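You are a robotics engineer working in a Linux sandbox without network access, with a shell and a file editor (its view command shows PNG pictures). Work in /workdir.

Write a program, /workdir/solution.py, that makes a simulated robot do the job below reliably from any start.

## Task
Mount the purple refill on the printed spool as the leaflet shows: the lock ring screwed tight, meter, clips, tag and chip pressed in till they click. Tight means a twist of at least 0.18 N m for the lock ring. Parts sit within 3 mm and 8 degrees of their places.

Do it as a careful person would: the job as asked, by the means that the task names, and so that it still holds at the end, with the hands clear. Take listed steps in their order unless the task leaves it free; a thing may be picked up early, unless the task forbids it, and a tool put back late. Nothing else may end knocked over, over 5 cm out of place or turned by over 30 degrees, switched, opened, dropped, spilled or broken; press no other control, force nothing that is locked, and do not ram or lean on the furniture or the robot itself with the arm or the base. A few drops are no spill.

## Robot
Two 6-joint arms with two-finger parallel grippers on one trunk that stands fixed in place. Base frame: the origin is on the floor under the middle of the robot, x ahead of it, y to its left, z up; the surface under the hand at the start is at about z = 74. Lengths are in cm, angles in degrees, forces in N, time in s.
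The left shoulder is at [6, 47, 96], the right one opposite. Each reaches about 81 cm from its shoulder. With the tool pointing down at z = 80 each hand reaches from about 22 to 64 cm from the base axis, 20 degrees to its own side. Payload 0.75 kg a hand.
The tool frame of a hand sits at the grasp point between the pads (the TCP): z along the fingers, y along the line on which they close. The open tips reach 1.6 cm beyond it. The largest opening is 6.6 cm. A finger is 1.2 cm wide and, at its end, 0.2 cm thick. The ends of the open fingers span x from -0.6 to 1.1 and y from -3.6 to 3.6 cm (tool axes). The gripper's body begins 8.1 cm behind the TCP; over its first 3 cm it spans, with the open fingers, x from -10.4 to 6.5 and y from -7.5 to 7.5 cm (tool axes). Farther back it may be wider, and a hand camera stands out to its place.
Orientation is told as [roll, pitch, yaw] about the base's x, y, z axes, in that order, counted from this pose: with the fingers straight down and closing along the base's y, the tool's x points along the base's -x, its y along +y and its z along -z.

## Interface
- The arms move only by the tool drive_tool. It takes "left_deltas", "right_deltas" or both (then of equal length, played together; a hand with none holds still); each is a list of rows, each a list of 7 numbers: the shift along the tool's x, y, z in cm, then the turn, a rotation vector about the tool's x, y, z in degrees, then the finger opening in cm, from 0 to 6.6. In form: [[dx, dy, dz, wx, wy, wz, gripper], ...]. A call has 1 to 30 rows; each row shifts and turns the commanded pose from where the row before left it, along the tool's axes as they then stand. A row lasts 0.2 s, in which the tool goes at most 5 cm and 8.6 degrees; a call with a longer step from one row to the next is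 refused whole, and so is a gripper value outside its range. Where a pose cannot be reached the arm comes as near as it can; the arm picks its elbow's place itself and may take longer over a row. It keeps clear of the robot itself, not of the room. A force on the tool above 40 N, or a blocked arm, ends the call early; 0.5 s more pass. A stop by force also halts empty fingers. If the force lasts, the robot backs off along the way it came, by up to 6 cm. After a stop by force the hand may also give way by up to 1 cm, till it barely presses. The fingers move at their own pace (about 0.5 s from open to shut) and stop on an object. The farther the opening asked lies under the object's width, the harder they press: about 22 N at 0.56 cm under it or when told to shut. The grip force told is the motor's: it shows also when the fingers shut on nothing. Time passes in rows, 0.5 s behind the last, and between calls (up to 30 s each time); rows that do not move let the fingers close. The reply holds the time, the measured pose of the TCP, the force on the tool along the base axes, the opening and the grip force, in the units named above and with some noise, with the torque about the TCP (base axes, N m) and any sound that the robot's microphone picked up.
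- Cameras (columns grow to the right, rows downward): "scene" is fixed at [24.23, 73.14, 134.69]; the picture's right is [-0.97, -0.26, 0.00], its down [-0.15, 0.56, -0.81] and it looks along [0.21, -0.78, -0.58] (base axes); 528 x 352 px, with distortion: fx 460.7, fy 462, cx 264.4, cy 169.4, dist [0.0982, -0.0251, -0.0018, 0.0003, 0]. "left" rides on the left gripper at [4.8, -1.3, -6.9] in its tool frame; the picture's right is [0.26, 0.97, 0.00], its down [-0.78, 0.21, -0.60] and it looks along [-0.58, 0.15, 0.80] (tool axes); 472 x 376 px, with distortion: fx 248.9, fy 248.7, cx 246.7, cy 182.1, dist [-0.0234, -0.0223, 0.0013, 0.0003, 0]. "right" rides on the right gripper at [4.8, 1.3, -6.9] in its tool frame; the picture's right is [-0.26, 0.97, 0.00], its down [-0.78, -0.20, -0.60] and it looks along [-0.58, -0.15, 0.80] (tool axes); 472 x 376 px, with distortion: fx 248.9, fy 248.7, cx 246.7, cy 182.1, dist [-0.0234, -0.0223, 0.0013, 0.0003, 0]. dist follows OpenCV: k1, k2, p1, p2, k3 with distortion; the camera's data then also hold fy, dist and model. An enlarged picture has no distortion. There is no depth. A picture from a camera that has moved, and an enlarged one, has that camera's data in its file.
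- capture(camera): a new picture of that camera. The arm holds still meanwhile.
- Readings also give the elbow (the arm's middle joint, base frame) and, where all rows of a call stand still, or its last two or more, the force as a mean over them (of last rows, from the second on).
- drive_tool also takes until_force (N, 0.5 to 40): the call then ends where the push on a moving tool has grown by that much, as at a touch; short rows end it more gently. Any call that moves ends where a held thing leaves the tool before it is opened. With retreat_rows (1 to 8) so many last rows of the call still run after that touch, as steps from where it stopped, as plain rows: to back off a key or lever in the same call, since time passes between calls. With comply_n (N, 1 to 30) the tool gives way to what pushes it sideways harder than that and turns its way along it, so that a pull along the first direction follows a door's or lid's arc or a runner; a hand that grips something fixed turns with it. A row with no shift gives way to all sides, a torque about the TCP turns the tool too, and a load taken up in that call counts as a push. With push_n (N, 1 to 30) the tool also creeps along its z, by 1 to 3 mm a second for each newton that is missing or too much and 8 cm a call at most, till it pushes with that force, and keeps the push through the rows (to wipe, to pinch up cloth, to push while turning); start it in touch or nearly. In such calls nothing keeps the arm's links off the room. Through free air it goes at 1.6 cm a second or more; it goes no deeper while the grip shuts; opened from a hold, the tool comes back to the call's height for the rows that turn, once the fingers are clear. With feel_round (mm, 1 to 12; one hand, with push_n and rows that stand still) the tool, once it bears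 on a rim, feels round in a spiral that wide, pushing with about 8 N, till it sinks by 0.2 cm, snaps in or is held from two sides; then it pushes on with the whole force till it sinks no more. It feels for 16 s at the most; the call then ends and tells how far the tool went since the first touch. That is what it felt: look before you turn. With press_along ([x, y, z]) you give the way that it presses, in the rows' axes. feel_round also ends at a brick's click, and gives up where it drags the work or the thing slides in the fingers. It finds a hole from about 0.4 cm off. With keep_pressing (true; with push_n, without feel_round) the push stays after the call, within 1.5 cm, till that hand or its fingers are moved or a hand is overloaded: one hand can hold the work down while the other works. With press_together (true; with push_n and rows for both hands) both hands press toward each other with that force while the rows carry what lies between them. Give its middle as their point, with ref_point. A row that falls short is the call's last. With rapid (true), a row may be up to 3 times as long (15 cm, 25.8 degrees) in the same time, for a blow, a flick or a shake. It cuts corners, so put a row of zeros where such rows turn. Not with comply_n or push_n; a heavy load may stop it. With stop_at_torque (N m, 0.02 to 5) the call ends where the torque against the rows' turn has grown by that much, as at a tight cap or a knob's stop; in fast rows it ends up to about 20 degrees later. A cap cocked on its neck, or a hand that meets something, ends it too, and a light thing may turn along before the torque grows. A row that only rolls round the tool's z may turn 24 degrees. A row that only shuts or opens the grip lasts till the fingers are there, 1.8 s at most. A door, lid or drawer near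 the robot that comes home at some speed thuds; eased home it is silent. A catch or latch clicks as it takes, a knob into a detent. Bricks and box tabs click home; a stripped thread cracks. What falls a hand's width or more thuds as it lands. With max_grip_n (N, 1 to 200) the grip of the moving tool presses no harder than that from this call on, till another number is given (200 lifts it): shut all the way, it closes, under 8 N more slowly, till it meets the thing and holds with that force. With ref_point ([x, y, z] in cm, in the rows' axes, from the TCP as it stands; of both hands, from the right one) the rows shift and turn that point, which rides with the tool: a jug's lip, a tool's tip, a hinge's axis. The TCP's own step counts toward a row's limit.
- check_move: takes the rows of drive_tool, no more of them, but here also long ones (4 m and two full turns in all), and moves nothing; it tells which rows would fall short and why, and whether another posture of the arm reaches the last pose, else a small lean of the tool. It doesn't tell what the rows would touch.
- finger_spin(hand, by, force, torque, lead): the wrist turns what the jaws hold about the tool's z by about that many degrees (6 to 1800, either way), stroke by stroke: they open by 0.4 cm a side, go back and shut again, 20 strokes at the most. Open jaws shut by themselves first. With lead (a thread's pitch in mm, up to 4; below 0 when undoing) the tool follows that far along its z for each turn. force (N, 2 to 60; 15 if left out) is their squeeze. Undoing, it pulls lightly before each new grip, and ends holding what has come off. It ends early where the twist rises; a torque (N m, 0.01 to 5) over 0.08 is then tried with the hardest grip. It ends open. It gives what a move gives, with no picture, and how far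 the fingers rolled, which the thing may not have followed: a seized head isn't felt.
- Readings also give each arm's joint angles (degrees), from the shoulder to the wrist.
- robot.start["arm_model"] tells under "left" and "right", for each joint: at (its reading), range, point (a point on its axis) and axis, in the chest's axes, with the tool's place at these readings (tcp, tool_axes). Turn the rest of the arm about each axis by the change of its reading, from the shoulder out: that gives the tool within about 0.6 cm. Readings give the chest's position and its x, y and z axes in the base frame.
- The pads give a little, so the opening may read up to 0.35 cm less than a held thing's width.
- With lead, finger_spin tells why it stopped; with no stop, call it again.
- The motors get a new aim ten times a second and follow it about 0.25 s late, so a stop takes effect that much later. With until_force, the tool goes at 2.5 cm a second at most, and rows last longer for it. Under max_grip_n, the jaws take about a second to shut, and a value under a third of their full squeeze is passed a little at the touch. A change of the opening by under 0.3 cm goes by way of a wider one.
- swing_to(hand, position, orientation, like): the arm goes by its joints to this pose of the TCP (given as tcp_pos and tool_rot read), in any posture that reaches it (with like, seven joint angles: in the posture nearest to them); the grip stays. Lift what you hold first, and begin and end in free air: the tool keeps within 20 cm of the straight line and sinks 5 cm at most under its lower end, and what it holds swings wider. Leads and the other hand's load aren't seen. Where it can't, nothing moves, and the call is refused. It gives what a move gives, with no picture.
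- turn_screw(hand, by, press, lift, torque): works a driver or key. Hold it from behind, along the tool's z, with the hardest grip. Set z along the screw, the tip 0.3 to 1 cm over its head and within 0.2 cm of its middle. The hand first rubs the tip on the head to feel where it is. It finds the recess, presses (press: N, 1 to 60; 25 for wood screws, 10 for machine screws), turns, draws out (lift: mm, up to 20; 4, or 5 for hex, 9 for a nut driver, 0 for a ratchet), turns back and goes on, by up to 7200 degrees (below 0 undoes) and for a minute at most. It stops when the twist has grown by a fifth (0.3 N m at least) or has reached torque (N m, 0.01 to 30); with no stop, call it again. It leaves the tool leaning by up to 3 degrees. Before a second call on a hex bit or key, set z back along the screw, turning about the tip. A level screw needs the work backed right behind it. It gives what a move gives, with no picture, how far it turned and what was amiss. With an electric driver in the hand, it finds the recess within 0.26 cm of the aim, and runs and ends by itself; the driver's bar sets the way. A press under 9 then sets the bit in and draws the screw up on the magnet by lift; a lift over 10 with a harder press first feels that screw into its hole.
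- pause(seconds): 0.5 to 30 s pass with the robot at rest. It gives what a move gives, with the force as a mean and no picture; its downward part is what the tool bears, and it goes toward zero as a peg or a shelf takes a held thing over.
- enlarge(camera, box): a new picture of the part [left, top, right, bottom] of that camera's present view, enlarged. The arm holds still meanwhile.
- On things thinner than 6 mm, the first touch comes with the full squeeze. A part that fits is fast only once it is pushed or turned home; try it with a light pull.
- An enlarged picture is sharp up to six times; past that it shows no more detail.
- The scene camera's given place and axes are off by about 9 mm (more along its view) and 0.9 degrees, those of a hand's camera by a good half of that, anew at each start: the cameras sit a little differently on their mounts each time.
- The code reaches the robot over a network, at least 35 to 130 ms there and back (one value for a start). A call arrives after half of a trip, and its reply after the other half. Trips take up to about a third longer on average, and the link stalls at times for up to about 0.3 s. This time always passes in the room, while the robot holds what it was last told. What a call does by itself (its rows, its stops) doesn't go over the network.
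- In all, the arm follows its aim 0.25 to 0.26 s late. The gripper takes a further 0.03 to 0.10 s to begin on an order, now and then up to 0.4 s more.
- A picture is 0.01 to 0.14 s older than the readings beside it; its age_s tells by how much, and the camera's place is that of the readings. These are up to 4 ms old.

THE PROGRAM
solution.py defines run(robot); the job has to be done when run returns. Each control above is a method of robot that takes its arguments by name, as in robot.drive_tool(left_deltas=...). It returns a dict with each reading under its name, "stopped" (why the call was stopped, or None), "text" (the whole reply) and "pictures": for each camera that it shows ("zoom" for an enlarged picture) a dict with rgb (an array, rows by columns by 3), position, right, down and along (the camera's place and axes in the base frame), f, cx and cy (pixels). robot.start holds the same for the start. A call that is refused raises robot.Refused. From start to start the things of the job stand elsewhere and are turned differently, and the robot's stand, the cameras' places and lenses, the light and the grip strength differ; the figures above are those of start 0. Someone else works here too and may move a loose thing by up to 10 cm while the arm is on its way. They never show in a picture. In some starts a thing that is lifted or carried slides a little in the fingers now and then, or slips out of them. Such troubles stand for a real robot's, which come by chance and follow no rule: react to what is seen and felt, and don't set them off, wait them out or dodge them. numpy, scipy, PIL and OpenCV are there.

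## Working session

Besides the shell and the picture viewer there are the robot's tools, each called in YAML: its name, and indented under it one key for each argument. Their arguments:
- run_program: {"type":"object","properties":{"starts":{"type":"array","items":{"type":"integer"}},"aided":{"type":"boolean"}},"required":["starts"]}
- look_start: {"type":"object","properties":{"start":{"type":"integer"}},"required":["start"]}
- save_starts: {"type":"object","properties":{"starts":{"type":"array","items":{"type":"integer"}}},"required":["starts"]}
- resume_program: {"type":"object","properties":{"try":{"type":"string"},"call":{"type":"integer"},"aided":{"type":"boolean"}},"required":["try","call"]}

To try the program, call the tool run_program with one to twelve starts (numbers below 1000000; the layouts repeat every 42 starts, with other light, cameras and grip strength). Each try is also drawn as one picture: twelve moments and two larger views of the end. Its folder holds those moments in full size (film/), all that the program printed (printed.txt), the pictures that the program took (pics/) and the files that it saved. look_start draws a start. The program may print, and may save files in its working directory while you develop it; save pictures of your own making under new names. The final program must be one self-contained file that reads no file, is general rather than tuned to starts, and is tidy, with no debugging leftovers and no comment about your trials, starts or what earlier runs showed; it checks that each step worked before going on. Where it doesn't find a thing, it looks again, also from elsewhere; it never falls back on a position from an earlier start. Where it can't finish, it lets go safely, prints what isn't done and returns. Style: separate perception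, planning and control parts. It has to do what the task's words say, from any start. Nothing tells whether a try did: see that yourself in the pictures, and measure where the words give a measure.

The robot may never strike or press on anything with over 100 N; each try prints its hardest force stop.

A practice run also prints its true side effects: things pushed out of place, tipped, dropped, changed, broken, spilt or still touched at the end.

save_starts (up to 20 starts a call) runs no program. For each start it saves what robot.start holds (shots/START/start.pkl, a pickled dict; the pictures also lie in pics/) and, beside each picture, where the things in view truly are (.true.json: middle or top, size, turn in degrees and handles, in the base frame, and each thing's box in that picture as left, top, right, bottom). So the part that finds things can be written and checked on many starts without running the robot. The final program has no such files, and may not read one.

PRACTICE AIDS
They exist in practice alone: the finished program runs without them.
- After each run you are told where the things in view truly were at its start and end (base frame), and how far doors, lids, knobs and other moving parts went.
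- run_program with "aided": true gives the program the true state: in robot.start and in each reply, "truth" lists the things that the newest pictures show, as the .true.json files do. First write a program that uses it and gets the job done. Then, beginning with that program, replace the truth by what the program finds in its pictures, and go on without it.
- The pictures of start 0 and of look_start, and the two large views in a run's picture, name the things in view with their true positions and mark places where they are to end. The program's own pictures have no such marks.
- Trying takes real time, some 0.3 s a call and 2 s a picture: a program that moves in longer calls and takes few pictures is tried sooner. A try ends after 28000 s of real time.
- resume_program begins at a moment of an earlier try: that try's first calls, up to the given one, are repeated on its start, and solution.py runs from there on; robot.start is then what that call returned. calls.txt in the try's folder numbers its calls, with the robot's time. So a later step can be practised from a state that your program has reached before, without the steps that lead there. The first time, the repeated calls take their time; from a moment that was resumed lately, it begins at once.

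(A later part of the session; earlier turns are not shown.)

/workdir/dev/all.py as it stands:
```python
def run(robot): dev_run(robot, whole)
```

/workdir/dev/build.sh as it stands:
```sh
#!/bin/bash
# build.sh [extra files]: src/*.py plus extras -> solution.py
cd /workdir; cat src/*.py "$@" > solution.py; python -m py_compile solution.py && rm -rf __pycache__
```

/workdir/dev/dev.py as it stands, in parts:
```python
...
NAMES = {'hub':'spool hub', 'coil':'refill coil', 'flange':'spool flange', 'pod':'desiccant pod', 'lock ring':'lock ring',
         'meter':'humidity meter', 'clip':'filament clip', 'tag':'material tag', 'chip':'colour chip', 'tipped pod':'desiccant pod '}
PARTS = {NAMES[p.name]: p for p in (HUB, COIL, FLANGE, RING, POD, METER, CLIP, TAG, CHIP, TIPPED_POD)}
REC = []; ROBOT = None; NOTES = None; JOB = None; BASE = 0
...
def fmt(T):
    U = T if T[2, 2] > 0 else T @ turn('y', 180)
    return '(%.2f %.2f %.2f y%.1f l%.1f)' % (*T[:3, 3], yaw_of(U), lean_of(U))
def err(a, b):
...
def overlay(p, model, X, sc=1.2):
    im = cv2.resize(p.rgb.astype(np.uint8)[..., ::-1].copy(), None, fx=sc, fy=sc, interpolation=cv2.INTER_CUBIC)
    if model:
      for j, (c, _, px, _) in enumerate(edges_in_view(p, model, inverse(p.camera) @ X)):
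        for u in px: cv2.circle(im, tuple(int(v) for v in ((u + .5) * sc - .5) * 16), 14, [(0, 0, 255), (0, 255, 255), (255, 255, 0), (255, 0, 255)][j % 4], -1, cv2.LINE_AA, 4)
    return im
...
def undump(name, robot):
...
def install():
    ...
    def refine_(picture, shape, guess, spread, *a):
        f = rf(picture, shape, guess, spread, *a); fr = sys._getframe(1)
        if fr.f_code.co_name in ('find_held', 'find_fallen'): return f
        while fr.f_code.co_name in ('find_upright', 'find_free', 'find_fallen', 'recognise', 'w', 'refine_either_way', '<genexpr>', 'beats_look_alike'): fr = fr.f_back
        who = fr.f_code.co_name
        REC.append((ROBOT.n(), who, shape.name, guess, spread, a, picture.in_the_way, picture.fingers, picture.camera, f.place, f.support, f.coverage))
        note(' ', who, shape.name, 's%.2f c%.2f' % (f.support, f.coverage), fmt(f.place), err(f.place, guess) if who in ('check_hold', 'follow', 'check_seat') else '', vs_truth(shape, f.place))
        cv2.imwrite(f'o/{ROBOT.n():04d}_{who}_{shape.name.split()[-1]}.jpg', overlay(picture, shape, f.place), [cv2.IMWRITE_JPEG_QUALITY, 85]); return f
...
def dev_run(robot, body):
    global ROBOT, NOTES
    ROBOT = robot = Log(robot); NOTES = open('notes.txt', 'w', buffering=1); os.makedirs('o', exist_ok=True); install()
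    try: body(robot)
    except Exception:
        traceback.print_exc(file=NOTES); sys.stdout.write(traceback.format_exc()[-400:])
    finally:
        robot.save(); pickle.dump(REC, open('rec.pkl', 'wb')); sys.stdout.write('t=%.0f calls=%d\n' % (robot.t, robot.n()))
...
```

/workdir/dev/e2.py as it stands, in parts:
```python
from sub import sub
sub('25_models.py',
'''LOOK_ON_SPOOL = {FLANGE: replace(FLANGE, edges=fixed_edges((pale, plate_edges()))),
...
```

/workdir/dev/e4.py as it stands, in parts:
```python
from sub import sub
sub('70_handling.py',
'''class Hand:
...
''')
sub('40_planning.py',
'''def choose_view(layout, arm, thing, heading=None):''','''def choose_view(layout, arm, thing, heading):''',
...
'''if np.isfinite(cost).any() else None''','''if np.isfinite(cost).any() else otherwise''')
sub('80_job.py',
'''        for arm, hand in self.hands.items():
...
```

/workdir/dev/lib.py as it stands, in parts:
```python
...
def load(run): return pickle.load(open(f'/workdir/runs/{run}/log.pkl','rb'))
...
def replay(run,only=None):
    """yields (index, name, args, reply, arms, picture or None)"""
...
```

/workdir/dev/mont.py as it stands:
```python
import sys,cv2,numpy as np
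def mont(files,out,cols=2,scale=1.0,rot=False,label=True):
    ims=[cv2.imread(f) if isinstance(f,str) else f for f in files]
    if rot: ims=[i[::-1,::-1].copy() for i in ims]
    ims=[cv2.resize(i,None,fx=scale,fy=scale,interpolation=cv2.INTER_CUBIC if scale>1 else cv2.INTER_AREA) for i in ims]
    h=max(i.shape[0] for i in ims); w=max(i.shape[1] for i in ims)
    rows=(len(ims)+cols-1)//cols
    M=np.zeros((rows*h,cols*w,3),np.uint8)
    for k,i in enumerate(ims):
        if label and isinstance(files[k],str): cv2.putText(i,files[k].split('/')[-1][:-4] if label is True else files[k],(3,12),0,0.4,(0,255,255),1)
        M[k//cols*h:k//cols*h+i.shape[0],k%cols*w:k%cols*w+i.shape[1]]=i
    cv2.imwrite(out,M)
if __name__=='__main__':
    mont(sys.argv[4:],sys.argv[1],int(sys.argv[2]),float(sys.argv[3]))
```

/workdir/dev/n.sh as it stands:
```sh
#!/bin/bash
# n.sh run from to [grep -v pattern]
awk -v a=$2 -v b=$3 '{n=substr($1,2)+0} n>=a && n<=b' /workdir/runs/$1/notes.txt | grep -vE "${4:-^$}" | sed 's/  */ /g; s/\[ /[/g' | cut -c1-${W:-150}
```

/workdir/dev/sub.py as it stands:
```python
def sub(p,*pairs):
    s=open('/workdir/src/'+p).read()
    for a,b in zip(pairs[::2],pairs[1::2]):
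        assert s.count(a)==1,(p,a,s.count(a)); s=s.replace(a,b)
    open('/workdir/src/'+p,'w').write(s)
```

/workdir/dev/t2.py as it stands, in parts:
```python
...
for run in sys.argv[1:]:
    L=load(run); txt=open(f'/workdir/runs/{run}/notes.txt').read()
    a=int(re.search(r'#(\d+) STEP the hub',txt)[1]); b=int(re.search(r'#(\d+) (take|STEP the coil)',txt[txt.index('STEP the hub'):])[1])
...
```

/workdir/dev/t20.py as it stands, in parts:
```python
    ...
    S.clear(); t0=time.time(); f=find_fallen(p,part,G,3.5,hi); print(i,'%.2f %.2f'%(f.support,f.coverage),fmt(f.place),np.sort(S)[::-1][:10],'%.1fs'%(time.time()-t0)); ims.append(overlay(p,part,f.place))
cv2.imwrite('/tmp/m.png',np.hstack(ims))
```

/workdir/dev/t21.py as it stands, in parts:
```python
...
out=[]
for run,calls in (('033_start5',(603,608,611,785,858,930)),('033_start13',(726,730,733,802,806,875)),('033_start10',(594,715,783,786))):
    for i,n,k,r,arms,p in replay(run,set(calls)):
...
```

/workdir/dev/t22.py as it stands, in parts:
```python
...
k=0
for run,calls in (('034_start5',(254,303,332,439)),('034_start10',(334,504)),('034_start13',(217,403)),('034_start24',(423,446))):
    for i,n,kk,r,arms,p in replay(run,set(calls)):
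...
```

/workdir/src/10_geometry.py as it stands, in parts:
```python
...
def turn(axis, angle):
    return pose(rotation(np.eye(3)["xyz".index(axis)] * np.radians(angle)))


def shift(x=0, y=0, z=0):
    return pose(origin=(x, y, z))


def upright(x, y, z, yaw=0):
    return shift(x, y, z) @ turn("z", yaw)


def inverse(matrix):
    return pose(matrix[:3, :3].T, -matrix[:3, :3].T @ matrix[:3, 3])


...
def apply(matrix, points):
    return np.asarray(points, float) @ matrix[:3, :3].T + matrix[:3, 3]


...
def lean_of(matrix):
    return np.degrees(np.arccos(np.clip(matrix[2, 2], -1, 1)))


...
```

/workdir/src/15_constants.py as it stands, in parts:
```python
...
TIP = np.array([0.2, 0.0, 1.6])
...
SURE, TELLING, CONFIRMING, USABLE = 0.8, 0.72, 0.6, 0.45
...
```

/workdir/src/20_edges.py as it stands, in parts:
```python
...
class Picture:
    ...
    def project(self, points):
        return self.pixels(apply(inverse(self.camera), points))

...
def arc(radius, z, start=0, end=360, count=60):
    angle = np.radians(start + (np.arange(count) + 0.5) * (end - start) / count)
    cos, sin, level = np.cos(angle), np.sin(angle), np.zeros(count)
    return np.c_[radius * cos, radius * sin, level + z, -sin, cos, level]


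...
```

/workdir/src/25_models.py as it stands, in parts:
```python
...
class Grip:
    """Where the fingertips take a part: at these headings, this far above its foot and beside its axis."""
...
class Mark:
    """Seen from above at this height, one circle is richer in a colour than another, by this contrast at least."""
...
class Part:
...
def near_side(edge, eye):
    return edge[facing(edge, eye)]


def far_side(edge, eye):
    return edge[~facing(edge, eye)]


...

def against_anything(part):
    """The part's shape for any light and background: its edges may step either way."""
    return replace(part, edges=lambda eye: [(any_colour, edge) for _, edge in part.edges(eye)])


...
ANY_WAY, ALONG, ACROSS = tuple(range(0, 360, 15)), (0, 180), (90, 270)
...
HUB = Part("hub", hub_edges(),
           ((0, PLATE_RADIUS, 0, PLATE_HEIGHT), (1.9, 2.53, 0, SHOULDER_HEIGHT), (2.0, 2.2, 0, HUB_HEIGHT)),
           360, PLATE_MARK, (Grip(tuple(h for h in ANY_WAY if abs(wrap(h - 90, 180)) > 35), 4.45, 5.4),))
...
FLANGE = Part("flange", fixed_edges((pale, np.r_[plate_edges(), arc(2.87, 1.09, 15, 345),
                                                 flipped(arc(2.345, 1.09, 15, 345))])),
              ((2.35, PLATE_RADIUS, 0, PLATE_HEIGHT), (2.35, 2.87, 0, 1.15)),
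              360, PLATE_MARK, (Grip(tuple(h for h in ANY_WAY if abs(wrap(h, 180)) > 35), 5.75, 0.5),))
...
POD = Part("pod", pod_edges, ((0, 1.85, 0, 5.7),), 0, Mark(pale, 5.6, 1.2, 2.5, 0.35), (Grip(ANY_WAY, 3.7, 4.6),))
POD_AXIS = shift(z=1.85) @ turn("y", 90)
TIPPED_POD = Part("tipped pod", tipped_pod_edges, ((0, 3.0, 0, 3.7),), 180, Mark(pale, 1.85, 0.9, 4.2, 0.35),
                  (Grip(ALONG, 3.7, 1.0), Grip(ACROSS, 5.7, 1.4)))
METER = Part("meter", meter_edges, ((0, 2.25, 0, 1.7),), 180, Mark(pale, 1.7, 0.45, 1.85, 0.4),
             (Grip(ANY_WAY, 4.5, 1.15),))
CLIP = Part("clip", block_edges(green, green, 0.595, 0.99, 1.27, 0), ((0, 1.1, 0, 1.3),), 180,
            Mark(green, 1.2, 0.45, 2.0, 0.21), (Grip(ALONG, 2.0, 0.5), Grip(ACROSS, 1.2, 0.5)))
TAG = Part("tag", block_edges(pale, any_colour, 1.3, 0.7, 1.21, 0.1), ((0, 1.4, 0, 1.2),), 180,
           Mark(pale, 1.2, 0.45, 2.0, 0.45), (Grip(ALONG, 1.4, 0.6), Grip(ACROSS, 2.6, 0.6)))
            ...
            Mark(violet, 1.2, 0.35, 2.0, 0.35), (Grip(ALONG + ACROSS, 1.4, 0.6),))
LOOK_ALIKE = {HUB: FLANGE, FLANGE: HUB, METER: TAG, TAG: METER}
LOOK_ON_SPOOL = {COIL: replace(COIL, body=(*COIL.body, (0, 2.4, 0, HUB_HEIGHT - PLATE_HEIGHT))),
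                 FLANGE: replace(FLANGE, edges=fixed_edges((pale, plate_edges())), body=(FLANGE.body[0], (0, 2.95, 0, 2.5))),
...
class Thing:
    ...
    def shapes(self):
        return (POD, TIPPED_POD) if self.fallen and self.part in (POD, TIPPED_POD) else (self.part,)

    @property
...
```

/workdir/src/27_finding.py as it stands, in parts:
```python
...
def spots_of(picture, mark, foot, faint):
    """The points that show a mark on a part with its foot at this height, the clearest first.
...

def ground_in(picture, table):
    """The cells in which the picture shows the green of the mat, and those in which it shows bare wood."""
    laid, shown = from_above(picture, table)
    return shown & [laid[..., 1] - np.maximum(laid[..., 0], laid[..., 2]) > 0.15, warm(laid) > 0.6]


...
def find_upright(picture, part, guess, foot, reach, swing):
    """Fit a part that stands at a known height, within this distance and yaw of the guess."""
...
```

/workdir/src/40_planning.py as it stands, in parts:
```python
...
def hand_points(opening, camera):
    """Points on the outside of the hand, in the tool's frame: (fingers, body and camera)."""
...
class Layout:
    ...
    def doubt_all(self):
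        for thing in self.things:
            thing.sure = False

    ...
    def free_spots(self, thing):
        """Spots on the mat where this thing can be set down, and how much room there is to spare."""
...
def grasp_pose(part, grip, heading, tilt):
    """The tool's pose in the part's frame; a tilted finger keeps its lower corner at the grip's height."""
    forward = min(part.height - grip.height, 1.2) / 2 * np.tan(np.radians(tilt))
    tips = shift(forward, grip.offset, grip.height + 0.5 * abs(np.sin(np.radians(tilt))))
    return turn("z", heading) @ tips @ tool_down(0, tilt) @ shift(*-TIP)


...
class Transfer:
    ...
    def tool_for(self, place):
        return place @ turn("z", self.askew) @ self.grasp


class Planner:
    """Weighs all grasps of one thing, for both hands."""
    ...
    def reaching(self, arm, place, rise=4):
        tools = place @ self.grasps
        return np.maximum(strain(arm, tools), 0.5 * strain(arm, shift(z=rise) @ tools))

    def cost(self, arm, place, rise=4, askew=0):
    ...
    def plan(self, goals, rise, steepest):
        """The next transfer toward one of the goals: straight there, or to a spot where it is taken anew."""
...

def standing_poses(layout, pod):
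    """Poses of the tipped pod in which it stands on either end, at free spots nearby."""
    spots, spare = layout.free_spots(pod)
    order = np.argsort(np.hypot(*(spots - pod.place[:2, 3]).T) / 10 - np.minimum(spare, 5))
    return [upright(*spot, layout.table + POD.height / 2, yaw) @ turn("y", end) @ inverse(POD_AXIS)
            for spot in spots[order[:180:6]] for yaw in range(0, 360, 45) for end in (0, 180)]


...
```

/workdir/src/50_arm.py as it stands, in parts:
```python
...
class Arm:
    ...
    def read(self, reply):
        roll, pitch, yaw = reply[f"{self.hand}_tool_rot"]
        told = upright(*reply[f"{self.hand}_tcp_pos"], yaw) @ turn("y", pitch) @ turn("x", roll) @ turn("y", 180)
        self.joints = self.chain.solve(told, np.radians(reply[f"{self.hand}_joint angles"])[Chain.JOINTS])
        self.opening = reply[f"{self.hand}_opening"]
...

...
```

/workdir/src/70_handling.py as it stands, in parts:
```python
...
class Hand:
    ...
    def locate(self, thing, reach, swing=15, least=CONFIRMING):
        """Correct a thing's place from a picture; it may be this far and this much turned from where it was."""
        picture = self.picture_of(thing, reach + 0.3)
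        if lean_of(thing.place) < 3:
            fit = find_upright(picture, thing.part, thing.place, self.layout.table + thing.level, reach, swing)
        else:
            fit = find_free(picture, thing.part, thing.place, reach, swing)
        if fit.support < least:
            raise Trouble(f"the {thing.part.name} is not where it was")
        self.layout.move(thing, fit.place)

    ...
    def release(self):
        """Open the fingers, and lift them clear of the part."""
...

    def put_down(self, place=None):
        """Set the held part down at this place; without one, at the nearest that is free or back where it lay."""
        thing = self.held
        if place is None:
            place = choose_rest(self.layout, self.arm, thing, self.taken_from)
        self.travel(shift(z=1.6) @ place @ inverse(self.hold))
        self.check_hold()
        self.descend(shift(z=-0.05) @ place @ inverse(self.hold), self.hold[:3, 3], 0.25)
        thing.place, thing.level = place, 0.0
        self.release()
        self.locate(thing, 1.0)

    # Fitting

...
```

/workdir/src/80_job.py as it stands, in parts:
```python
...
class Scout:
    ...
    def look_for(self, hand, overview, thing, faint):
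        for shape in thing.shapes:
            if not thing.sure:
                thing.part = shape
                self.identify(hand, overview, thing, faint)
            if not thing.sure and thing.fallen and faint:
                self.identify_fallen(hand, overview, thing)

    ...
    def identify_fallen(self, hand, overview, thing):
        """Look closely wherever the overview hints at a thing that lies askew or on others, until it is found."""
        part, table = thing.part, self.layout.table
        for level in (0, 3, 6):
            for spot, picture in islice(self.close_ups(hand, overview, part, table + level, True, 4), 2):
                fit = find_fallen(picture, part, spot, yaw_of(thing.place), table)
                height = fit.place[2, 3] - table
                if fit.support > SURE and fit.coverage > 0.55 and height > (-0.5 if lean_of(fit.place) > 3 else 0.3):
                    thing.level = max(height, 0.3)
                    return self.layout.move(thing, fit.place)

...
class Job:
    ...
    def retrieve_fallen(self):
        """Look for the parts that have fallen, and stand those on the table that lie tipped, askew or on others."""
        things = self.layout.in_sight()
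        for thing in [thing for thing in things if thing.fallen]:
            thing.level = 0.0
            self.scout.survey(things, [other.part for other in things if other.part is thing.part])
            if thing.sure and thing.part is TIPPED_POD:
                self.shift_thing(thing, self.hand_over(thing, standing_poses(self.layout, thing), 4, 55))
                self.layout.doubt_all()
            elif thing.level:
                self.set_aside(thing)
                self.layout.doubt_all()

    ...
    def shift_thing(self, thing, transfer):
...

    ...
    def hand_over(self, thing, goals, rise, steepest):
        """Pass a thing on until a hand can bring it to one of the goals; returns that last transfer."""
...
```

View /workdir/runs/037_start44/views.png

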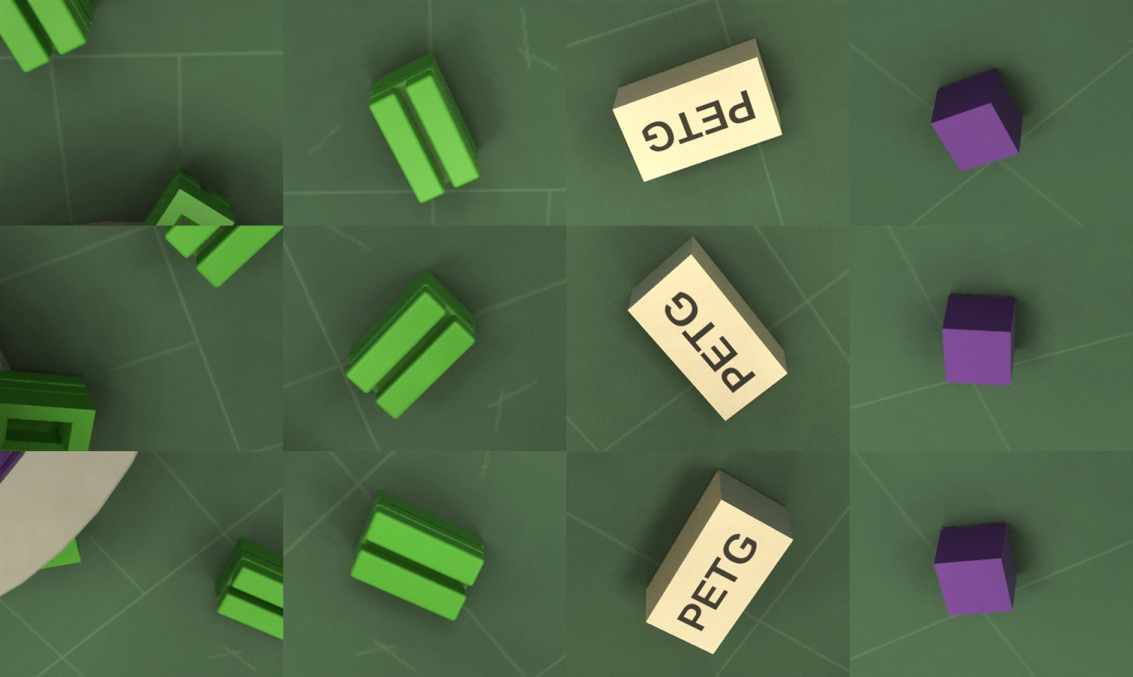

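```bash
cd /workdir/dev && python - <<'E'
from sub import sub
sub('25_models.py', '''def against_anything(part):''', '''def flipped_meter_edges(eye):
    rim = np.r_[far_side(arc(2.25, 0.85), eye), near_side(arc(2.24, 0.05), eye)]
    return [(black, rim), (any_colour, arc(1.85, 1.7))]


def against_anything(part):''',
'''CLIP = Part(''', '''FLIPPED_METER = Part("flipped meter", flipped_meter_edges, ((0, 2.25, 0, 0.85), (0, 1.85, 0, 1.7)), 0,
                     Mark(black, 1.7, 1.1, 3.3, 0.3), (Grip(ANY_WAY[::3], 4.5, 0.2),))
CLIP = Part(''')
E
sed -i "s/'tipped pod':'desiccant pod '}/'tipped pod':'desiccant pod ', 'flipped meter':'humidity meter '}/; s/TAG, CHIP, TIPPED_POD)}/TAG, CHIP, TIPPED_POD, FLIPPED_METER)}/" dev.py
cat > t_tmp.py <<'E'
from lib import *
ims=[]
for i,n,k,r,arms,p in replay('035_start49', {921,831,828,687,587,918}):
    g=upright(41.2,3.2,73.85)
    f=find_upright(p,FLIPPED_METER,g,73.85,1.0,180); f2=find_upright(p,METER,g,73.85,1.0,180)
    print(i,'%.2f %.2f'%(f.support,f.coverage),fmt(f.place),'upright %.2f'%f2.support)
    im=overlay(p,FLIPPED_METER,f.place,4); u=(p.project(f.place[None,:3,3]+[0,0,.8])[0]*4).astype(int)
    ims.append(cv2.copyMakeBorder(im,150,150,150,150,0)[u[1]:u[1]+300,u[0]:u[0]+300])
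cv2.imwrite('/tmp/m.png',np.hstack(ims[:4]))
L=load('035_start49')
for i,n,k,r,arms,p in replay('035_start49', set(range(517,562))):
    if p is not None and k['box'][2]-k['box'][0]>470:
        print(i,k['camera'],[tuple(np.round(s[:2],1).tolist()) for s in spots_of(p,FLIPPED_METER.mark,73.85,False)[:6]])
E
python t_tmp.py
```

```text
587 0.96 1.00 (41.23 3.24 73.81 y0.0 l0.1) upright 0.51
687 0.96 1.00 (41.21 3.26 73.79 y-0.0 l0.0) upright 0.45
828 0.96 1.00 (40.94 3.63 73.69 y-0.0 l0.1) upright 0.59
831 0.93 1.00 (40.70 3.77 73.65 y-0.0 l0.1) upright 0.54
918 0.96 1.00 (41.25 3.36 73.76 y0.0 l0.0) upright 0.45
921 0.91 1.00 (40.73 3.67 73.64 y0.0 l0.1) upright 0.54
519 left [(46.8, 17.8), (40.8, 3.2), (41.5, 17.8), (39.0, 22.2)]
523 left [(45.5, 17.5), (48.2, 22.2), (40.2, 17.8)]
527 left [(48.0, 18.5)]
529 left []
532 right [(38.8, -14.8)]
537 right [(43.2, 15.5)]
543 left [(46.5, 17.5), (39.2, 21.8), (41.2, 17.8), (40.8, 3.8), (41.2, 26.0)]
545 left [(47.8, 22.0), (45.2, 17.2), (37.8, 22.0), (40.0, 17.5)]
547 left []
549 left [(41.5, 15.0), (39.5, 19.0), (47.2, 23.2)]
553 right [(40.5, 2.8), (49.0, 24.5), (46.5, 20.2), (38.8, -14.8), (41.8, 16.0)]
556 right [(40.2, 16.2), (37.5, 25.5), (40.8, 2.5), (43.2, 15.5)]
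560 left [(46.2, 18.2), (39.0, 22.5), (40.2, 3.2), (41.0, 18.8), (41.0, 26.8)]
```

View /tmp/m.png

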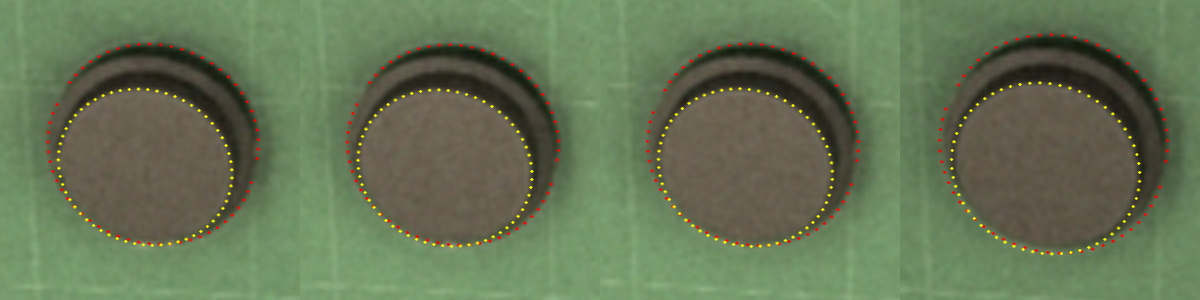

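```bash
cd /workdir/dev && python - <<'E'
from sub import sub
sub('25_models.py', '''LOOK_ALIKE = {HUB: FLANGE, FLANGE: HUB, METER: TAG, TAG: METER}
''', '''LOOK_ALIKE = {HUB: FLANGE, FLANGE: HUB, METER: TAG, TAG: METER, FLIPPED_METER: METER}
# A fallen part may lie in another shape. It is set right by letting go of it in one of these poses
# on the table: the pod on either end, the meter on its rim and leaning so that it topples face up.
FALLEN_SHAPES = ((POD, TIPPED_POD), (METER, FLIPPED_METER))
RIGHTING = {TIPPED_POD: [shift(z=POD.height / 2) @ turn("y", end) @ inverse(POD_AXIS) for end in (0, 180)],
            FLIPPED_METER: [shift(z=2.45) @ turn("y", 102) @ turn("z", yaw) for yaw in ANY_WAY[::3]]}
''', '''        return (POD, TIPPED_POD) if self.fallen and self.part in (POD, TIPPED_POD) else (self.part,)
''', '''        return next((shapes for shapes in FALLEN_SHAPES if self.fallen and self.part in shapes), (self.part,))
''')
sub('40_planning.py', '''def standing_poses(layout, pod):
    """Poses of the tipped pod in which it stands on either end, at free spots nearby."""
    spots, spare = layout.free_spots(pod)
    order = np.argsort(np.hypot(*(spots - pod.place[:2, 3]).T) / 10 - np.minimum(spare, 5))
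    return [upright(*spot, layout.table + POD.height / 2, yaw) @ turn("y", end) @ inverse(POD_AXIS)
            for spot in spots[order[:180:6]] for yaw in range(0, 360, 45) for end in (0, 180)]
''', '''def righting_goals(layout, thing):
    """Poses that set a fallen thing right, at free spots nearby."""
    spots, spare = layout.free_spots(thing)
    order = np.argsort(np.hypot(*(spots - thing.place[:2, 3]).T) / 10 - np.minimum(spare, 5))
    return [upright(*spot, layout.table, yaw) @ righted
            for spot in spots[order[:180:8]] for yaw in range(0, 360, 45) for righted in RIGHTING[thing.part]]
''')
sub('80_job.py', '''            if thing.sure and thing.part is TIPPED_POD:
                self.shift_thing(thing, self.hand_over(thing, standing_poses(self.layout, thing), 4, 55))
''', '''            if thing.sure and thing.part in RIGHTING:
                self.shift_thing(thing, self.hand_over(thing, righting_goals(self.layout, thing), 4, 55))
''', '''                height = fit.place[2, 3] - table
                if fit.support > SURE and fit.coverage > 0.55 and height > (-0.5 if lean_of(fit.place) > 3 else 0.3):
''', '''                height = fit.place[2, 3] - table
                off_table = height > (-0.5 if lean_of(fit.place) > 3 else 0.3)
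                if fit.support > SURE and fit.coverage > 0.55 and off_table and shows_mark(picture, part.mark, fit.place):
''')
sub('27_finding.py', '''def ground_in(picture, table):''', '''def shows_mark(picture, mark, place):
    """Whether the picture has the mark's colours where a part at this place would show them."""
    shades = []
    for radius in (mark.rich, mark.poor):
        pixels = picture.project(apply(place, arc(radius, mark.height)[:, :3]))
        column, row = np.clip(pixels, 0, picture.size - 1).astype(int).T
        shades.append(np.median(mark.colour(np.log(picture.rgb[row, column] + 10))))
    return shades[0] - shades[1] > mark.contrast / 2


def ground_in(picture, table):''')
sub('70_handling.py', '''        self.release()
        self.locate(thing, 1.0)
''', '''        self.release()
        if lean_of(place) < 3:
            self.locate(thing, 1.0)
''', '''        if lean_of(thing.place) < 3:
            fit = find_upright''', '''        if lean_of(thing.place) < 3 and not (thing.fallen and thing.level):
            fit = find_upright''')
E
cat > t_tmp.py <<'E'
from lib import *
def contrast(picture, mark, place):
    sh=[]
    for radius in (mark.rich, mark.poor):
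        pixels = picture.project(apply(place, arc(radius, mark.height)[:, :3]))
        column, row = np.clip(pixels, 0, picture.size - 1).astype(int).T
        sh.append(np.median(mark.colour(np.log(picture.rgb[row, column] + 10))))
    return (sh[0]-sh[1])/mark.contrast
for run in ('035_start49','035_start47','033_start5','033_start10','033_start13','034_start5','034_start10','034_start13','034_start24'):
    R=pickle.load(open(f'/workdir/runs/{run}/rec.pkl','rb'))
    rec={r[0]:r for r in R if r[1]=='identify_fallen' and r[-2]>0.76}
    notes={l.split()[0]:l for l in open(f'/workdir/runs/{run}/notes.txt') if 'identify_fallen' in l}
    for i,n,k,r,arms,p in replay(run,set(rec)):
        x=rec[i]; part=PARTS[NAMES[x[2]]]
        print(run,i,x[2],'s%.2f c%.2f'%x[-2:], 'mark %.2f'%contrast(p,part.mark,x[-3]), notes[f'#{i}'].split('T[')[-1].strip())
E
python t_tmp.py
```

```text
035_start49 598 meter s0.78 c0.99 mark -0.52 7.47 -22.93 3.74 y-26 tilt180]
035_start49 600 meter s0.79 c1.00 mark -0.44 6.21 -19.03 7.07 y-28 tilt180]
035_start49 613 meter s0.93 c0.85 mark 1.92 0.50 15.18 5.68 y-31 tilt180]
035_start49 688 meter s0.86 c1.00 mark -0.94 38.41 1.74 3.43 y40 tilt180]
035_start49 758 meter s0.84 c1.00 mark -0.94 36.78 1.92 4.49 y41 tilt180]
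035_start49 839 meter s0.81 c1.00 mark 0.02 8.46 -24.90 2.12 y-20 tilt180]
035_start49 930 meter s0.78 c0.24 mark -0.97 18.08 -31.86 4.37 y-59 tilt180]
035_start49 931 meter s0.85 c1.00 mark -0.56 5.51 -18.55 7.64 y-29 tilt180]
035_start47 521 meter s0.89 c1.00 mark 2.65 0.11 0.28 -0.82 y-0 tilt0]
035_start47 599 meter s0.88 c1.00 mark 2.63 0.21 0.18 0.10 y-0 tilt0]
033_start5 431 flange s0.90 c0.96 mark 3.37 0.07 0.25 3.07 y-179 tilt21]
033_start5 603 pod s1.00 c1.00 mark 0.82 0.07 0.39 1.91 y0 tilt90]
033_start5 785 pod s0.87 c0.78 mark 1.99 0.82 1.46 -1.36 y0 tilt90]
033_start5 858 pod s0.82 c0.81 mark 1.84 1.10 1.56 -1.45 y0 tilt90]
033_start5 930 pod s0.83 c0.85 mark 0.54 0.97 1.53 -0.31 y0 tilt90]
033_start10 363 flange s0.93 c0.91 mark 2.96 -0.14 -0.28 2.95 y179 tilt21]
033_start10 594 pod s1.00 c1.00 mark 1.31 -0.08 -0.22 2.10 y0 tilt90]
033_start10 652 pod s1.00 c1.00 mark 1.22 -0.10 -0.24 2.11 y0 tilt90]
033_start10 710 pod s1.00 c1.00 mark 1.17 -0.15 -0.17 2.06 y0 tilt90]
033_start10 778 pod s0.97 c1.00 mark 1.29 -0.10 -0.20 2.17 y0 tilt90]
033_start13 392 flange s0.91 c1.00 mark 3.68 -0.17 0.29 3.40 y179 tilt22]
033_start13 578 pod s0.90 c1.00 mark 2.70 -0.20 0.16 0.01 y0 tilt1]
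033_start13 726 pod s1.00 c0.93 mark 1.21 -0.25 0.16 2.04 y0 tilt90]
033_start13 802 pod s1.00 c0.87 mark 1.18 -0.14 0.13 2.06 y0 tilt90]
033_start13 875 pod s1.00 c0.89 mark 3.11 -0.22 0.15 2.40 y0 tilt90]
033_start13 942 pod s1.00 c0.97 mark 2.82 -0.17 0.15 2.45 y0 tilt90]
034_start5 653 pod s0.91 c0.72 mark 1.01 25.65 5.31 -3.49 y0 tilt180]
```

```bash
cd /workdir && cat > dev/res1.py <<'E'
def run(robot):
    def body(robot):
        global JOB, BASE
        BASE = 516; JOB = J = undump('/workdir/runs/035_start49/st_495.pkl', robot)
        for a in J.arms: a.read(robot.start)
        J.arms[0].aim = J.arms[0].joints.copy(); J.arms[0].grip = 0
        [t for t in J.layout.loose if t.part is METER][0].fallen = True; J.layout.doubt_all()
        st = Job.steps; Job.steps = lambda s: list(st(s))[7:8]; J.run()
    dev_run(robot, body)
E
dev/build.sh dev/dev.py dev/res1.py; dev/n.sh 035_start49 495 499
```

```text
#495 check_seat pod s1.00 c0.77 (42.28 20.99 74.23 y57.9 l0.3) [0.02 0.01 -0.05 0.1 0.27 -0. ] T[0.20 -0.21 -0.17 y0 tilt0]
#495 PRINT Done: the pod.
#495 STEP the meter t=717
#495 survey 
#497 take meter left final=True w=4.5 askew=0.0 from (46.11 8.00 76.61 y-15.2 l9.9) to (42.27 21.00 82.99 y-17.4 l9.9) t=717
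```

resume_program:
  try: "035_start49"
  call: 516
  aided: true

```text
start 49: the program ran to its end; ended at 888 s after 111 calls; force stops 0; side effects: none; picture: runs/038_start49/film.png
truly, at the start (base frame, cm): spool hub middle [55.3, 0.1, 77.5], turned -81.0 degrees; refill coil middle [56.9, 19.0, 76.1], turned 120.0 degrees; spool flange middle [58.9, -19.2, 74.6], turned -127.0 degrees; desiccant pod middle [44.3, 17.9, 76.8], turned -2.0 degrees; lock ring middle [39.7, -1.7, 74.6], turned -96.0 degrees; humidity meter middle [37.3, 17.0, 74.8], turned 130.0 degrees; filament clip middle [42.9, -23.3, 74.6], turned -80.0 degrees; filament clip middle [40.8, 10.1, 74.6], turned 47.0 degrees; material tag middle [46.4, -19.4, 74.6], turned 81.0 degrees; colour chip middle [39.0, -14.7, 74.6], turned 52.0 degrees; folded blue t-shirt middle [70.0, -44.8, 77.1], turned -89.0 degrees; folded blue t-shirt middle [70.8, -44.3, 75.0], turned -91.0 degrees; blue pulley middle [52.0, 33.0, 74.8], turned 90.0 degrees
truly, at the end (base frame, cm): spool hub middle [42.1, 21.2, 77.5], turned 178.0 degrees; refill coil middle [42.1, 21.2, 76.5], turned 117.0 degrees; spool flange middle [42.1, 21.2, 79.2], turned 177.0 degrees; desiccant pod middle [42.1, 21.2, 77.2], turned 55.0 degrees; lock ring middle [42.1, 21.2, 80.4], turned 169.0 degrees; humidity meter middle [41.0, 3.4, 74.8], turned 126.0 degrees; filament clip middle [42.9, -23.3, 74.6], turned -80.0 degrees; filament clip middle [40.8, 10.1, 74.6], turned 47.0 degrees; material tag middle [46.4, -19.4, 74.6], turned 81.0 degrees; colour chip middle [39.0, -14.7, 74.6], turned 52.0 degrees; brown mailer right front ear middle [39.2, 50.8, 74.1], turned to -0.0 degrees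 (shut 90.0, open 0.0); brown mailer right inner wall middle [47.3, 42.9, 74.1], turned to -0.0 degrees (shut 90.0, open 0.0); brown mailer right wall top middle [47.3, 46.2, 74.1], turned to -0.0 degrees (shut 90.0, open 0.0); brown mailer right outer wall middle [47.3, 49.6, 74.1], turned to -0.0 degrees (shut 90.0, open 0.0); blue pulley middle [52.0, 33.0, 74.8], turned 90.0 degrees; brown mailer front wall middle [39.1, 61.5, 74.1], turned to 0.0 degrees (shut 90.0, open 0.0)
truly, parts that move: brown mailer right inner wall turns from 90 (shut) to 0 (open) degrees: -0 at the start, -0 to -0 on the way, -0 at the end; brown mailer right wall top turns from 90 (shut) to 0 (open) degrees: -0 at the start, -0 to -0 on the way, -0 at the end; brown mailer right outer wall turns from 90 (shut) to 0 (open) degrees: -0 at the start, -0 to -0 on the way, -0 at the end; brown mailer right front ear turns from 90 (shut) to 0 (open) degrees: -0 at the start, -0 to -0 on the way, -0 at the end; brown mailer right back ear turns from 90 (shut) to 0 (open) degrees: 0 at the start, 0 to 0 on the way, 0 at the end; brown mailer front wall turns from 90 (shut) to 0 (open) degrees: 0 at the start, 0 to 0 on the way, 0 at the end; brown mailer right lid wing turns from 90 (shut) to 0 (open) degrees: 0 at the start, 0 to 0 on the way, 0 at the end
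#535 Trouble with the meter: no hand can bring the flipped meter to its place.
#553 Trouble with the meter: no hand can bring the flipped meter to its place.
#571 Trouble with the meter: no hand can bring the flipped meter to its place.
#589 Trouble with the meter: no hand can bring the flipped meter to its place.
#608 Trouble with the meter: no hand can bring the flipped meter to its place.
#626 Trouble with the meter: no hand can bring the flipped meter to its place.
#627 Not done: the meter.
t=888 calls=627
```

```bash
cd /workdir/dev && ls ../runs/038_start49/st*; cat > t_tmp.py <<'E'
from lib import *
J=undump('/workdir/runs/038_start49/st_626.pkl',None); L=J.layout
th=[t for t in L.loose if t.fallen][0]; print(th.part.name, fmt(th.place), th.level)
P=Planner(L,J.arms,th)
for a in J.arms:
    r=P.reaching(a,th.place); c=P.picking[a]
    print(a.hand,'reach',{t:int(np.isfinite(r[P.tilts==t]).sum()) for t in P.TILTS},'\n  free',{t:int(np.isfinite(c[P.tilts==t]).sum()) for t in P.TILTS})
for ang in (90,95,98,102):
  RIGHTING[FLIPPED_METER]=[shift(z=2.45) @ turn("y", ang) @ turn("z", yaw) for yaw in ANY_WAY[::3]]
  G=righting_goals(L,th)
  for a in J.arms:
    r=np.array([P.reaching(a,g) for g in G]); ok=np.isfinite(r).any(1)
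    c=np.array([P.cost(a,g) for g,o in zip(G,ok) if o])
    print(ang,a.hand,'reach',{t:int(np.isfinite(r[:,P.tilts==t]).sum()) for t in (39,44,48,54,-33)},'free',{t:int(np.isfinite(c[:,P.tilts==t]).sum()) for t in (39,44,48,54,-33)})
E
time python t_tmp.py
```

```text
../runs/038_start49/st_516.pkl
../runs/038_start49/st_626.pkl
flipped meter (41.18 3.34 73.88 y-0.2 l0.0) 0.0
left reach {0: 7, 10: 7, -10: 6, 18: 5, -18: 4, 26: 5, -26: 4, 33: 4, -33: 4, 39: 4, 44: 4, 48: 2, 54: 2} 
  free {0: 7, 10: 7, -10: 6, 18: 5, -18: 4, 26: 4, -26: 2, 33: 2, -33: 2, 39: 2, 44: 2, 48: 0, 54: 0}
right reach {0: 0, 10: 2, -10: 2, 18: 3, -18: 2, 26: 3, -26: 2, 33: 3, -33: 3, 39: 2, 44: 2, 48: 2, 54: 1} 
  free {0: 0, 10: 2, -10: 2, 18: 3, -18: 2, 26: 3, -26: 2, 33: 3, -33: 3, 39: 2, 44: 2, 48: 0, 54: 0}
90 left reach {39: 728, 44: 760, 48: 768, 54: 896, -33: 424} free {39: 0, 44: 152, 48: 168, 54: 216, -33: 0}
90 right reach {39: 576, 44: 720, 48: 752, 54: 904, -33: 360} free {39: 0, 44: 296, 48: 304, 54: 400, -33: 0}
95 left reach {39: 584, 44: 664, 48: 728, 54: 696, -33: 208} free {39: 0, 44: 0, 48: 0, 54: 152, -33: 0}
95 right reach {39: 464, 44: 552, 48: 648, 54: 768, -33: 192} free {39: 0, 44: 0, 48: 0, 54: 384, -33: 0}
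98 left reach {39: 448, 44: 568, 48: 656, 54: 624, -33: 144} free {39: 0, 44: 0, 48: 0, 54: 152, -33: 0}
98 right reach {39: 384, 44: 488, 48: 560, 54: 656, -33: 88} free {39: 0, 44: 0, 48: 0, 54: 288, -33: 0}
102 left reach {39: 216, 44: 368, 48: 488, 54: 536, -33: 48} free {39: 0, 44: 0, 48: 0, 54: 0, -33: 0}
102 right reach {39: 184, 44: 368, 48: 440, 54: 568, -33: 48} free {39: 0, 44: 0, 48: 0, 54: 0, -33: 0}
real	0m13.034s
user	0m13.015s
sys	0m0.068s
```

```bash
cd /workdir/dev && cat > t_tmp.py <<'E'
from lib import *
import time
J=undump('/workdir/runs/038_start49/st_626.pkl',None); L=J.layout
th=[t for t in L.loose if t.fallen][0]
P=Planner(L,J.arms,th)
for ang,z in ((98,3.4),(98,3.7),(100,3.7),(100,4.0),(102,4.3)):
  RIGHTING[FLIPPED_METER]=[shift(z=z) @ turn("y", ang) @ turn("z", yaw) for yaw in ANY_WAY[::3]]
  G=righting_goals(L,th); t0=time.time()
  tr=P.plan(G,4,55)
  print(ang,z,tr and (tr.arm.hand,tr.final,fmt(tr.tool_for(th.place)),fmt(tr.goal@tr.grasp)),'%.1f s'%(time.time()-t0))
E
time python t_tmp.py
```

```text
98 3.4 None 2.9 s
98 3.7 None 2.9 s
100 3.7 None 3.4 s
100 4.0 None 2.9 s
102 4.3 None 2.9 s
real	0m15.576s
user	0m15.570s
sys	0m0.060s
```

```bash
cd /workdir/dev && cat > t_tmp.py <<'E'
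from lib import *
import time
J=undump('/workdir/runs/038_start49/st_626.pkl',None); L=J.layout
th=[t for t in L.loose if t.fallen][0]
P=Planner(L,J.arms,th)
hd=np.repeat(th.part.grips[0].headings,13)
for a in J.arms: print(a.hand,[(int(h),int(t)) for h,t,c in zip(hd,P.tilts,P.picking[a]) if np.isfinite(c) and t>=39])
for ang,z in ((90,2.45),(98,3.4),(98,3.7),(98,4.3),(102,4.3),(102,5)):
  RIGHTING[FLIPPED_METER]=[shift(z=z) @ turn("y", ang) @ turn("z", yaw) for yaw in ANY_WAY[::3]]
  G=righting_goals(L,th)
  for a in J.arms:
    c=np.array([P.cost(a,g) for g in G])
    print(ang,z,a.hand,'free',{t:int(np.isfinite(c[:,P.tilts==t]).sum()) for t in (39,44,48,54,-33)})
a=J.arms[0]; f,b=hand_points(5.8,a.mount)
for t in (44,48,54):
    T=grasp_pose(FLIPPED_METER,FLIPPED_METER.grips[0],0,t); B=apply(T,b); print(t,B[:,2].min(),b[B[:,2].argmin()], apply(T,TIP))
E
time python t_tmp.py
```

```text
left [(0, 39), (0, 44), (45, 39), (45, 44)]
right [(0, 39), (0, 44), (90, 39), (90, 44)]
90 2.45 left free {39: 0, 44: 152, 48: 168, 54: 216, -33: 0}
90 2.45 right free {39: 0, 44: 296, 48: 304, 54: 400, -33: 0}
98 3.4 left free {39: 0, 44: 0, 48: 160, 54: 184, -33: 0}
98 3.4 right free {39: 0, 44: 0, 48: 272, 54: 376, -33: 0}
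98 3.7 left free {39: 0, 44: 0, 48: 160, 54: 192, -33: 0}
98 3.7 right free {39: 0, 44: 0, 48: 280, 54: 376, -33: 0}
98 4.3 left free {39: 0, 44: 152, 48: 168, 54: 200, -33: 0}
98 4.3 right free {39: 0, 44: 224, 48: 280, 54: 376, -33: 0}
102 4.3 left free {39: 0, 44: 0, 48: 0, 54: 160, -33: 0}
102 4.3 right free {39: 0, 44: 0, 48: 0, 54: 352, -33: 0}
102 5 left free {39: 0, 44: 0, 48: 160, 54: 200, -33: 0}
102 5 right free {39: 0, 44: 0, 48: 232, 54: 376, -33: 0}
44 1.1829083847592696 [ 7.55  0.29 -6.38] [0.58 0.   0.55]
48 0.45051343092600216 [ 7.55  0.29 -6.38] [0.67 0.   0.57]
54 -0.649250242317134 [ 7.55  0.29 -6.38] [0.83 0.   0.6 ]
real	0m15.413s
user	0m15.453s
sys	0m0.044s
```

```bash
cd /workdir/dev && python - <<'E'
from sub import sub
sub('25_models.py', 'shift(z=2.45) @ turn("y", 102)', 'shift(z=4.3) @ turn("y", 98)',
 '''# A fallen part may lie in another shape. It is set right by letting go of it in one of these poses
# on the table: the pod on either end, the meter on its rim and leaning so that it topples face up.''',
 '''# A fallen part may lie in another shape. It is set right by letting go of it in one of these poses:
# the pod on either end, the meter just over the table and past upright, so that it topples face up.''')
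E
cd ..; dev/build.sh dev/dev.py dev/res1.py
```

```text
(no output)
```

resume_program:
  try: "035_start49"
  call: 516
  aided: true

```text
start 49: the program ran to its end; ended at 891 s after 104 calls; force stops 0; side effects: none; picture: runs/039_start49/film.png
truly, at the start (base frame, cm): spool hub middle [55.3, 0.1, 77.5], turned -81.0 degrees; refill coil middle [56.9, 19.0, 76.1], turned 120.0 degrees; spool flange middle [58.9, -19.2, 74.6], turned -127.0 degrees; desiccant pod middle [44.3, 17.9, 76.8], turned -2.0 degrees; lock ring middle [39.7, -1.7, 74.6], turned -96.0 degrees; humidity meter middle [37.3, 17.0, 74.8], turned 130.0 degrees; filament clip middle [42.9, -23.3, 74.6], turned -80.0 degrees; filament clip middle [40.8, 10.1, 74.6], turned 47.0 degrees; material tag middle [46.4, -19.4, 74.6], turned 81.0 degrees; colour chip middle [39.0, -14.7, 74.6], turned 52.0 degrees; folded blue t-shirt middle [70.0, -44.8, 77.1], turned -89.0 degrees; folded blue t-shirt middle [70.8, -44.3, 75.0], turned -91.0 degrees; blue pulley middle [52.0, 33.0, 74.8], turned 90.0 degrees
truly, at the end (base frame, cm): spool hub middle [42.1, 21.2, 77.5], turned 178.0 degrees; refill coil middle [42.1, 21.2, 76.5], turned 117.0 degrees; spool flange middle [42.1, 21.2, 79.2], turned 177.0 degrees; desiccant pod middle [42.1, 21.2, 77.2], turned 55.0 degrees; lock ring middle [42.1, 21.2, 80.4], turned 169.0 degrees; humidity meter middle [42.1, 21.2, 81.2], turned -3.0 degrees; filament clip middle [42.9, -23.3, 74.6], turned -80.0 degrees; filament clip middle [40.8, 10.1, 74.6], turned 47.0 degrees; material tag middle [46.4, -19.4, 74.6], turned 81.0 degrees; colour chip middle [39.0, -14.7, 74.6], turned 52.0 degrees; brown mailer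 right front ear middle [39.2, 50.8, 74.1], turned to -0.0 degrees (shut 90.0, open 0.0); brown mailer right inner wall middle [47.3, 42.9, 74.1], turned to -0.0 degrees (shut 90.0, open 0.0); brown mailer right wall top middle [47.3, 46.2, 74.1], turned to -0.0 degrees (shut 90.0, open 0.0); brown mailer right outer wall middle [47.3, 49.6, 74.1], turned to -0.0 degrees (shut 90.0, open 0.0); blue pulley middle [52.0, 33.0, 74.8], turned 90.0 degrees; brown mailer front wall middle [39.1, 61.5, 74.1], turned to 0.0 degrees (shut 90.0, open 0.0)
truly, parts that move: brown mailer right inner wall turns from 90 (shut) to 0 (open) degrees: -0 at the start, -0 to -0 on the way, -0 at the end; brown mailer right wall top turns from 90 (shut) to 0 (open) degrees: -0 at the start, -0 to -0 on the way, -0 at the end; brown mailer right outer wall turns from 90 (shut) to 0 (open) degrees: -0 at the start, -0 to -0 on the way, -0 at the end; brown mailer right front ear turns from 90 (shut) to 0 (open) degrees: -0 at the start, -0 to -0 on the way, -0 at the end; brown mailer right back ear turns from 90 (shut) to 0 (open) degrees: 0 at the start, 0 to 0 on the way, 0 at the end; brown mailer front wall turns from 90 (shut) to 0 (open) degrees: 0 at the start, 0 to 0 on the way, 0 at the end
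#620 The refill is mounted.
t=891 calls=620
```

```bash
cd /workdir && W=165 dev/n.sh 039_start49 516 620 'identify (pod|clip|tag|chip|flange|hub)' | head -40
```

```text
#516 STEP the meter t=0
#516 survey 
#522 identify flipped meter s0.88 c1.00 (41.34 3.26 73.79 y-0.2 l0.1) T[0.34 -0.14 -0.21 y0 tilt180]
#522 identify meter s0.37 c1.00 (40.94 3.41 73.79 y-4.4 l0.1) T[-0.06 0.01 -0.21 y50 tilt180]
#526 identify meter s0.57 c1.00 (46.42 -19.07 73.86 y81.6 l0.1) T[5.42 -22.47 -0.14 y-44 tilt180]
#538 take flipped meter left final=True w=4.5 askew=0.0 from (40.91 3.28 75.72 y-0.2 l44.0) to (40.13 2.00 78.31 y180.0 l54.0) t=768
#541 locate flipped meter s0.89 c0.91 (41.29 3.22 73.80 y-0.2 l0.3) T[0.30 -0.18 -0.20 y0 tilt180]
#543 locate flipped meter s0.90 c0.82 (41.29 3.22 73.82 y-0.2 l0.5) T[0.29 -0.17 -0.18 y0 tilt180]
#545 descend [-0.12 0.02 -0.04]
#546 grab opening 4.31/4.50
#547 check_hold flipped meter s0.92 c0.76 (41.23 3.11 73.84 y-0.2 l0.2) [-0.05 0.01 0.02 0.19 -0.2 -0. ] T[0.24 -0.19 -0.16 y0 tilt180] open 4.31
#549 check_hold flipped meter s0.96 c0.76 (41.13 3.40 75.37 y0.2 l0.5) [-0.01 0. 0. 0.05 -0. -0. ] T[0.23 -0.11 -0.13 y0 tilt180] open 4.31
#549 put_down (42.00 2.00 78.18 y180.0 l82.0)
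#553 check_hold flipped meter s0.89 c0.76 (41.82 2.18 79.59 y179.9 l82.0) [0. 0. -0. -0.01 0.01 0.06] T[0.18 -0.11 3.09 y0 tilt82] open 4.31
#557 descend [-0.04 0.07 -0.35]
#559 survey 
#564 identify meter s1.00 c1.00 (37.44 1.90 73.91 y-127.7 l0.1) T[0.24 -0.20 -0.09 y0 tilt0]
#568 identify meter s0.58 c1.00 (46.66 -19.05 73.91 y81.5 l0.1) T[9.46 -21.15 -0.09 y30 tilt0]
#581 locate flange s0.93 c0.68 (42.21 21.05 78.51 y177.6 l0.1) T[0.11 -0.15 -0.09 y1 tilt0]
#581 locate flange s0.83 c0.69 (42.21 21.04 78.51 y-2.4 l0.1) T[0.11 -0.15 -0.09 y-179 tilt0]
#583 take meter left final=True w=4.5 askew=0.0 from (37.33 1.74 76.63 y-127.7 l0.0) to (42.42 21.04 82.91 y-2.4 l0.1) t=834
#586 locate meter s1.00 c1.00 (37.19 2.08 73.85 y-127.6 l0.1) T[-0.01 -0.02 -0.15 y0 tilt0]
#589 locate meter s1.00 c1.00 (37.23 2.04 73.83 y-127.6 l0.1) T[0.03 -0.06 -0.17 y0 tilt0]
#592 descend [-0.07 0.08 -0.18]
#593 grab opening 4.28/4.50
#594 check_hold meter s1.00 c0.89 (37.15 2.09 73.84 y-127.7 l0.4) [-0.01 -0.01 0.01 0.05 0.33 -0.15] T[0.06 -0.11 -0.16 y0 tilt0] open 4.28
#596 check_hold meter s1.00 c0.90 (37.08 2.09 75.75 y-127.9 l0.8) [-0. 0. 0. 0.08 0. -0.01] T[0.09 -0.12 -0.25 y0 tilt1] open 4.28
#601 check_hold meter s1.00 c0.90 (42.36 21.15 82.95 y-2.1 l1.6) [-0. -0. 0. -0.02 0.11 0.03] T[0.24 -0.17 -0.05 y-0 tilt2] open 4.28
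#602 locate flange s1.00 c0.38 (42.33 21.03 78.47 y177.6 l0.1) T[0.23 -0.17 -0.13 y1 tilt0]
#604 descend [0.28 0.03 -0.19]
#605 check_hold meter s0.98 c0.89 (42.61 21.06 81.48 y-2.3 l0.1) [-0. 0. 0. 0.11 0.04 0.02] T[0.21 -0.14 -0.12 y1 tilt0] open 4.28
#606 follow flange s1.00 c0.40 (42.32 21.04 78.48 y177.5 l0.1) [-0.01 0.02 0.01 -0.01 0.06 -0.08] T[0.22 -0.16 -0.12 y1 tilt0]
#608 descend [-0.02 -0.07 0.04]
#610 lower 0.00 -> 0.11 [0.07 -0.01 -0.16 -0.06 -0.24] F[0. -0.2 3.9]
#611 !! drive_tool ['heard: snap']
#611 lean 6 J6 35 Tz 0.00 z 82.73 F[0.8 -0.5 13.5]
#612 press_in True
#617 locate flange s1.00 c0.62 (42.26 21.03 78.44 y178.0 l0.2) T[0.16 -0.17 -0.16 y1 tilt0]
#618 check_seat meter s0.91 c1.00 (42.25 21.05 80.14 y-2.2 l0.5) [-0.01 0.02 0.06 0.05 0.35 -0.25] T[0.15 -0.15 -0.16 y1 tilt0]
#618 PRINT Done: the meter.
```

```bash
cd /workdir && dev/build.sh dev/dev.py dev/all.py
```

```text
(no output)
```

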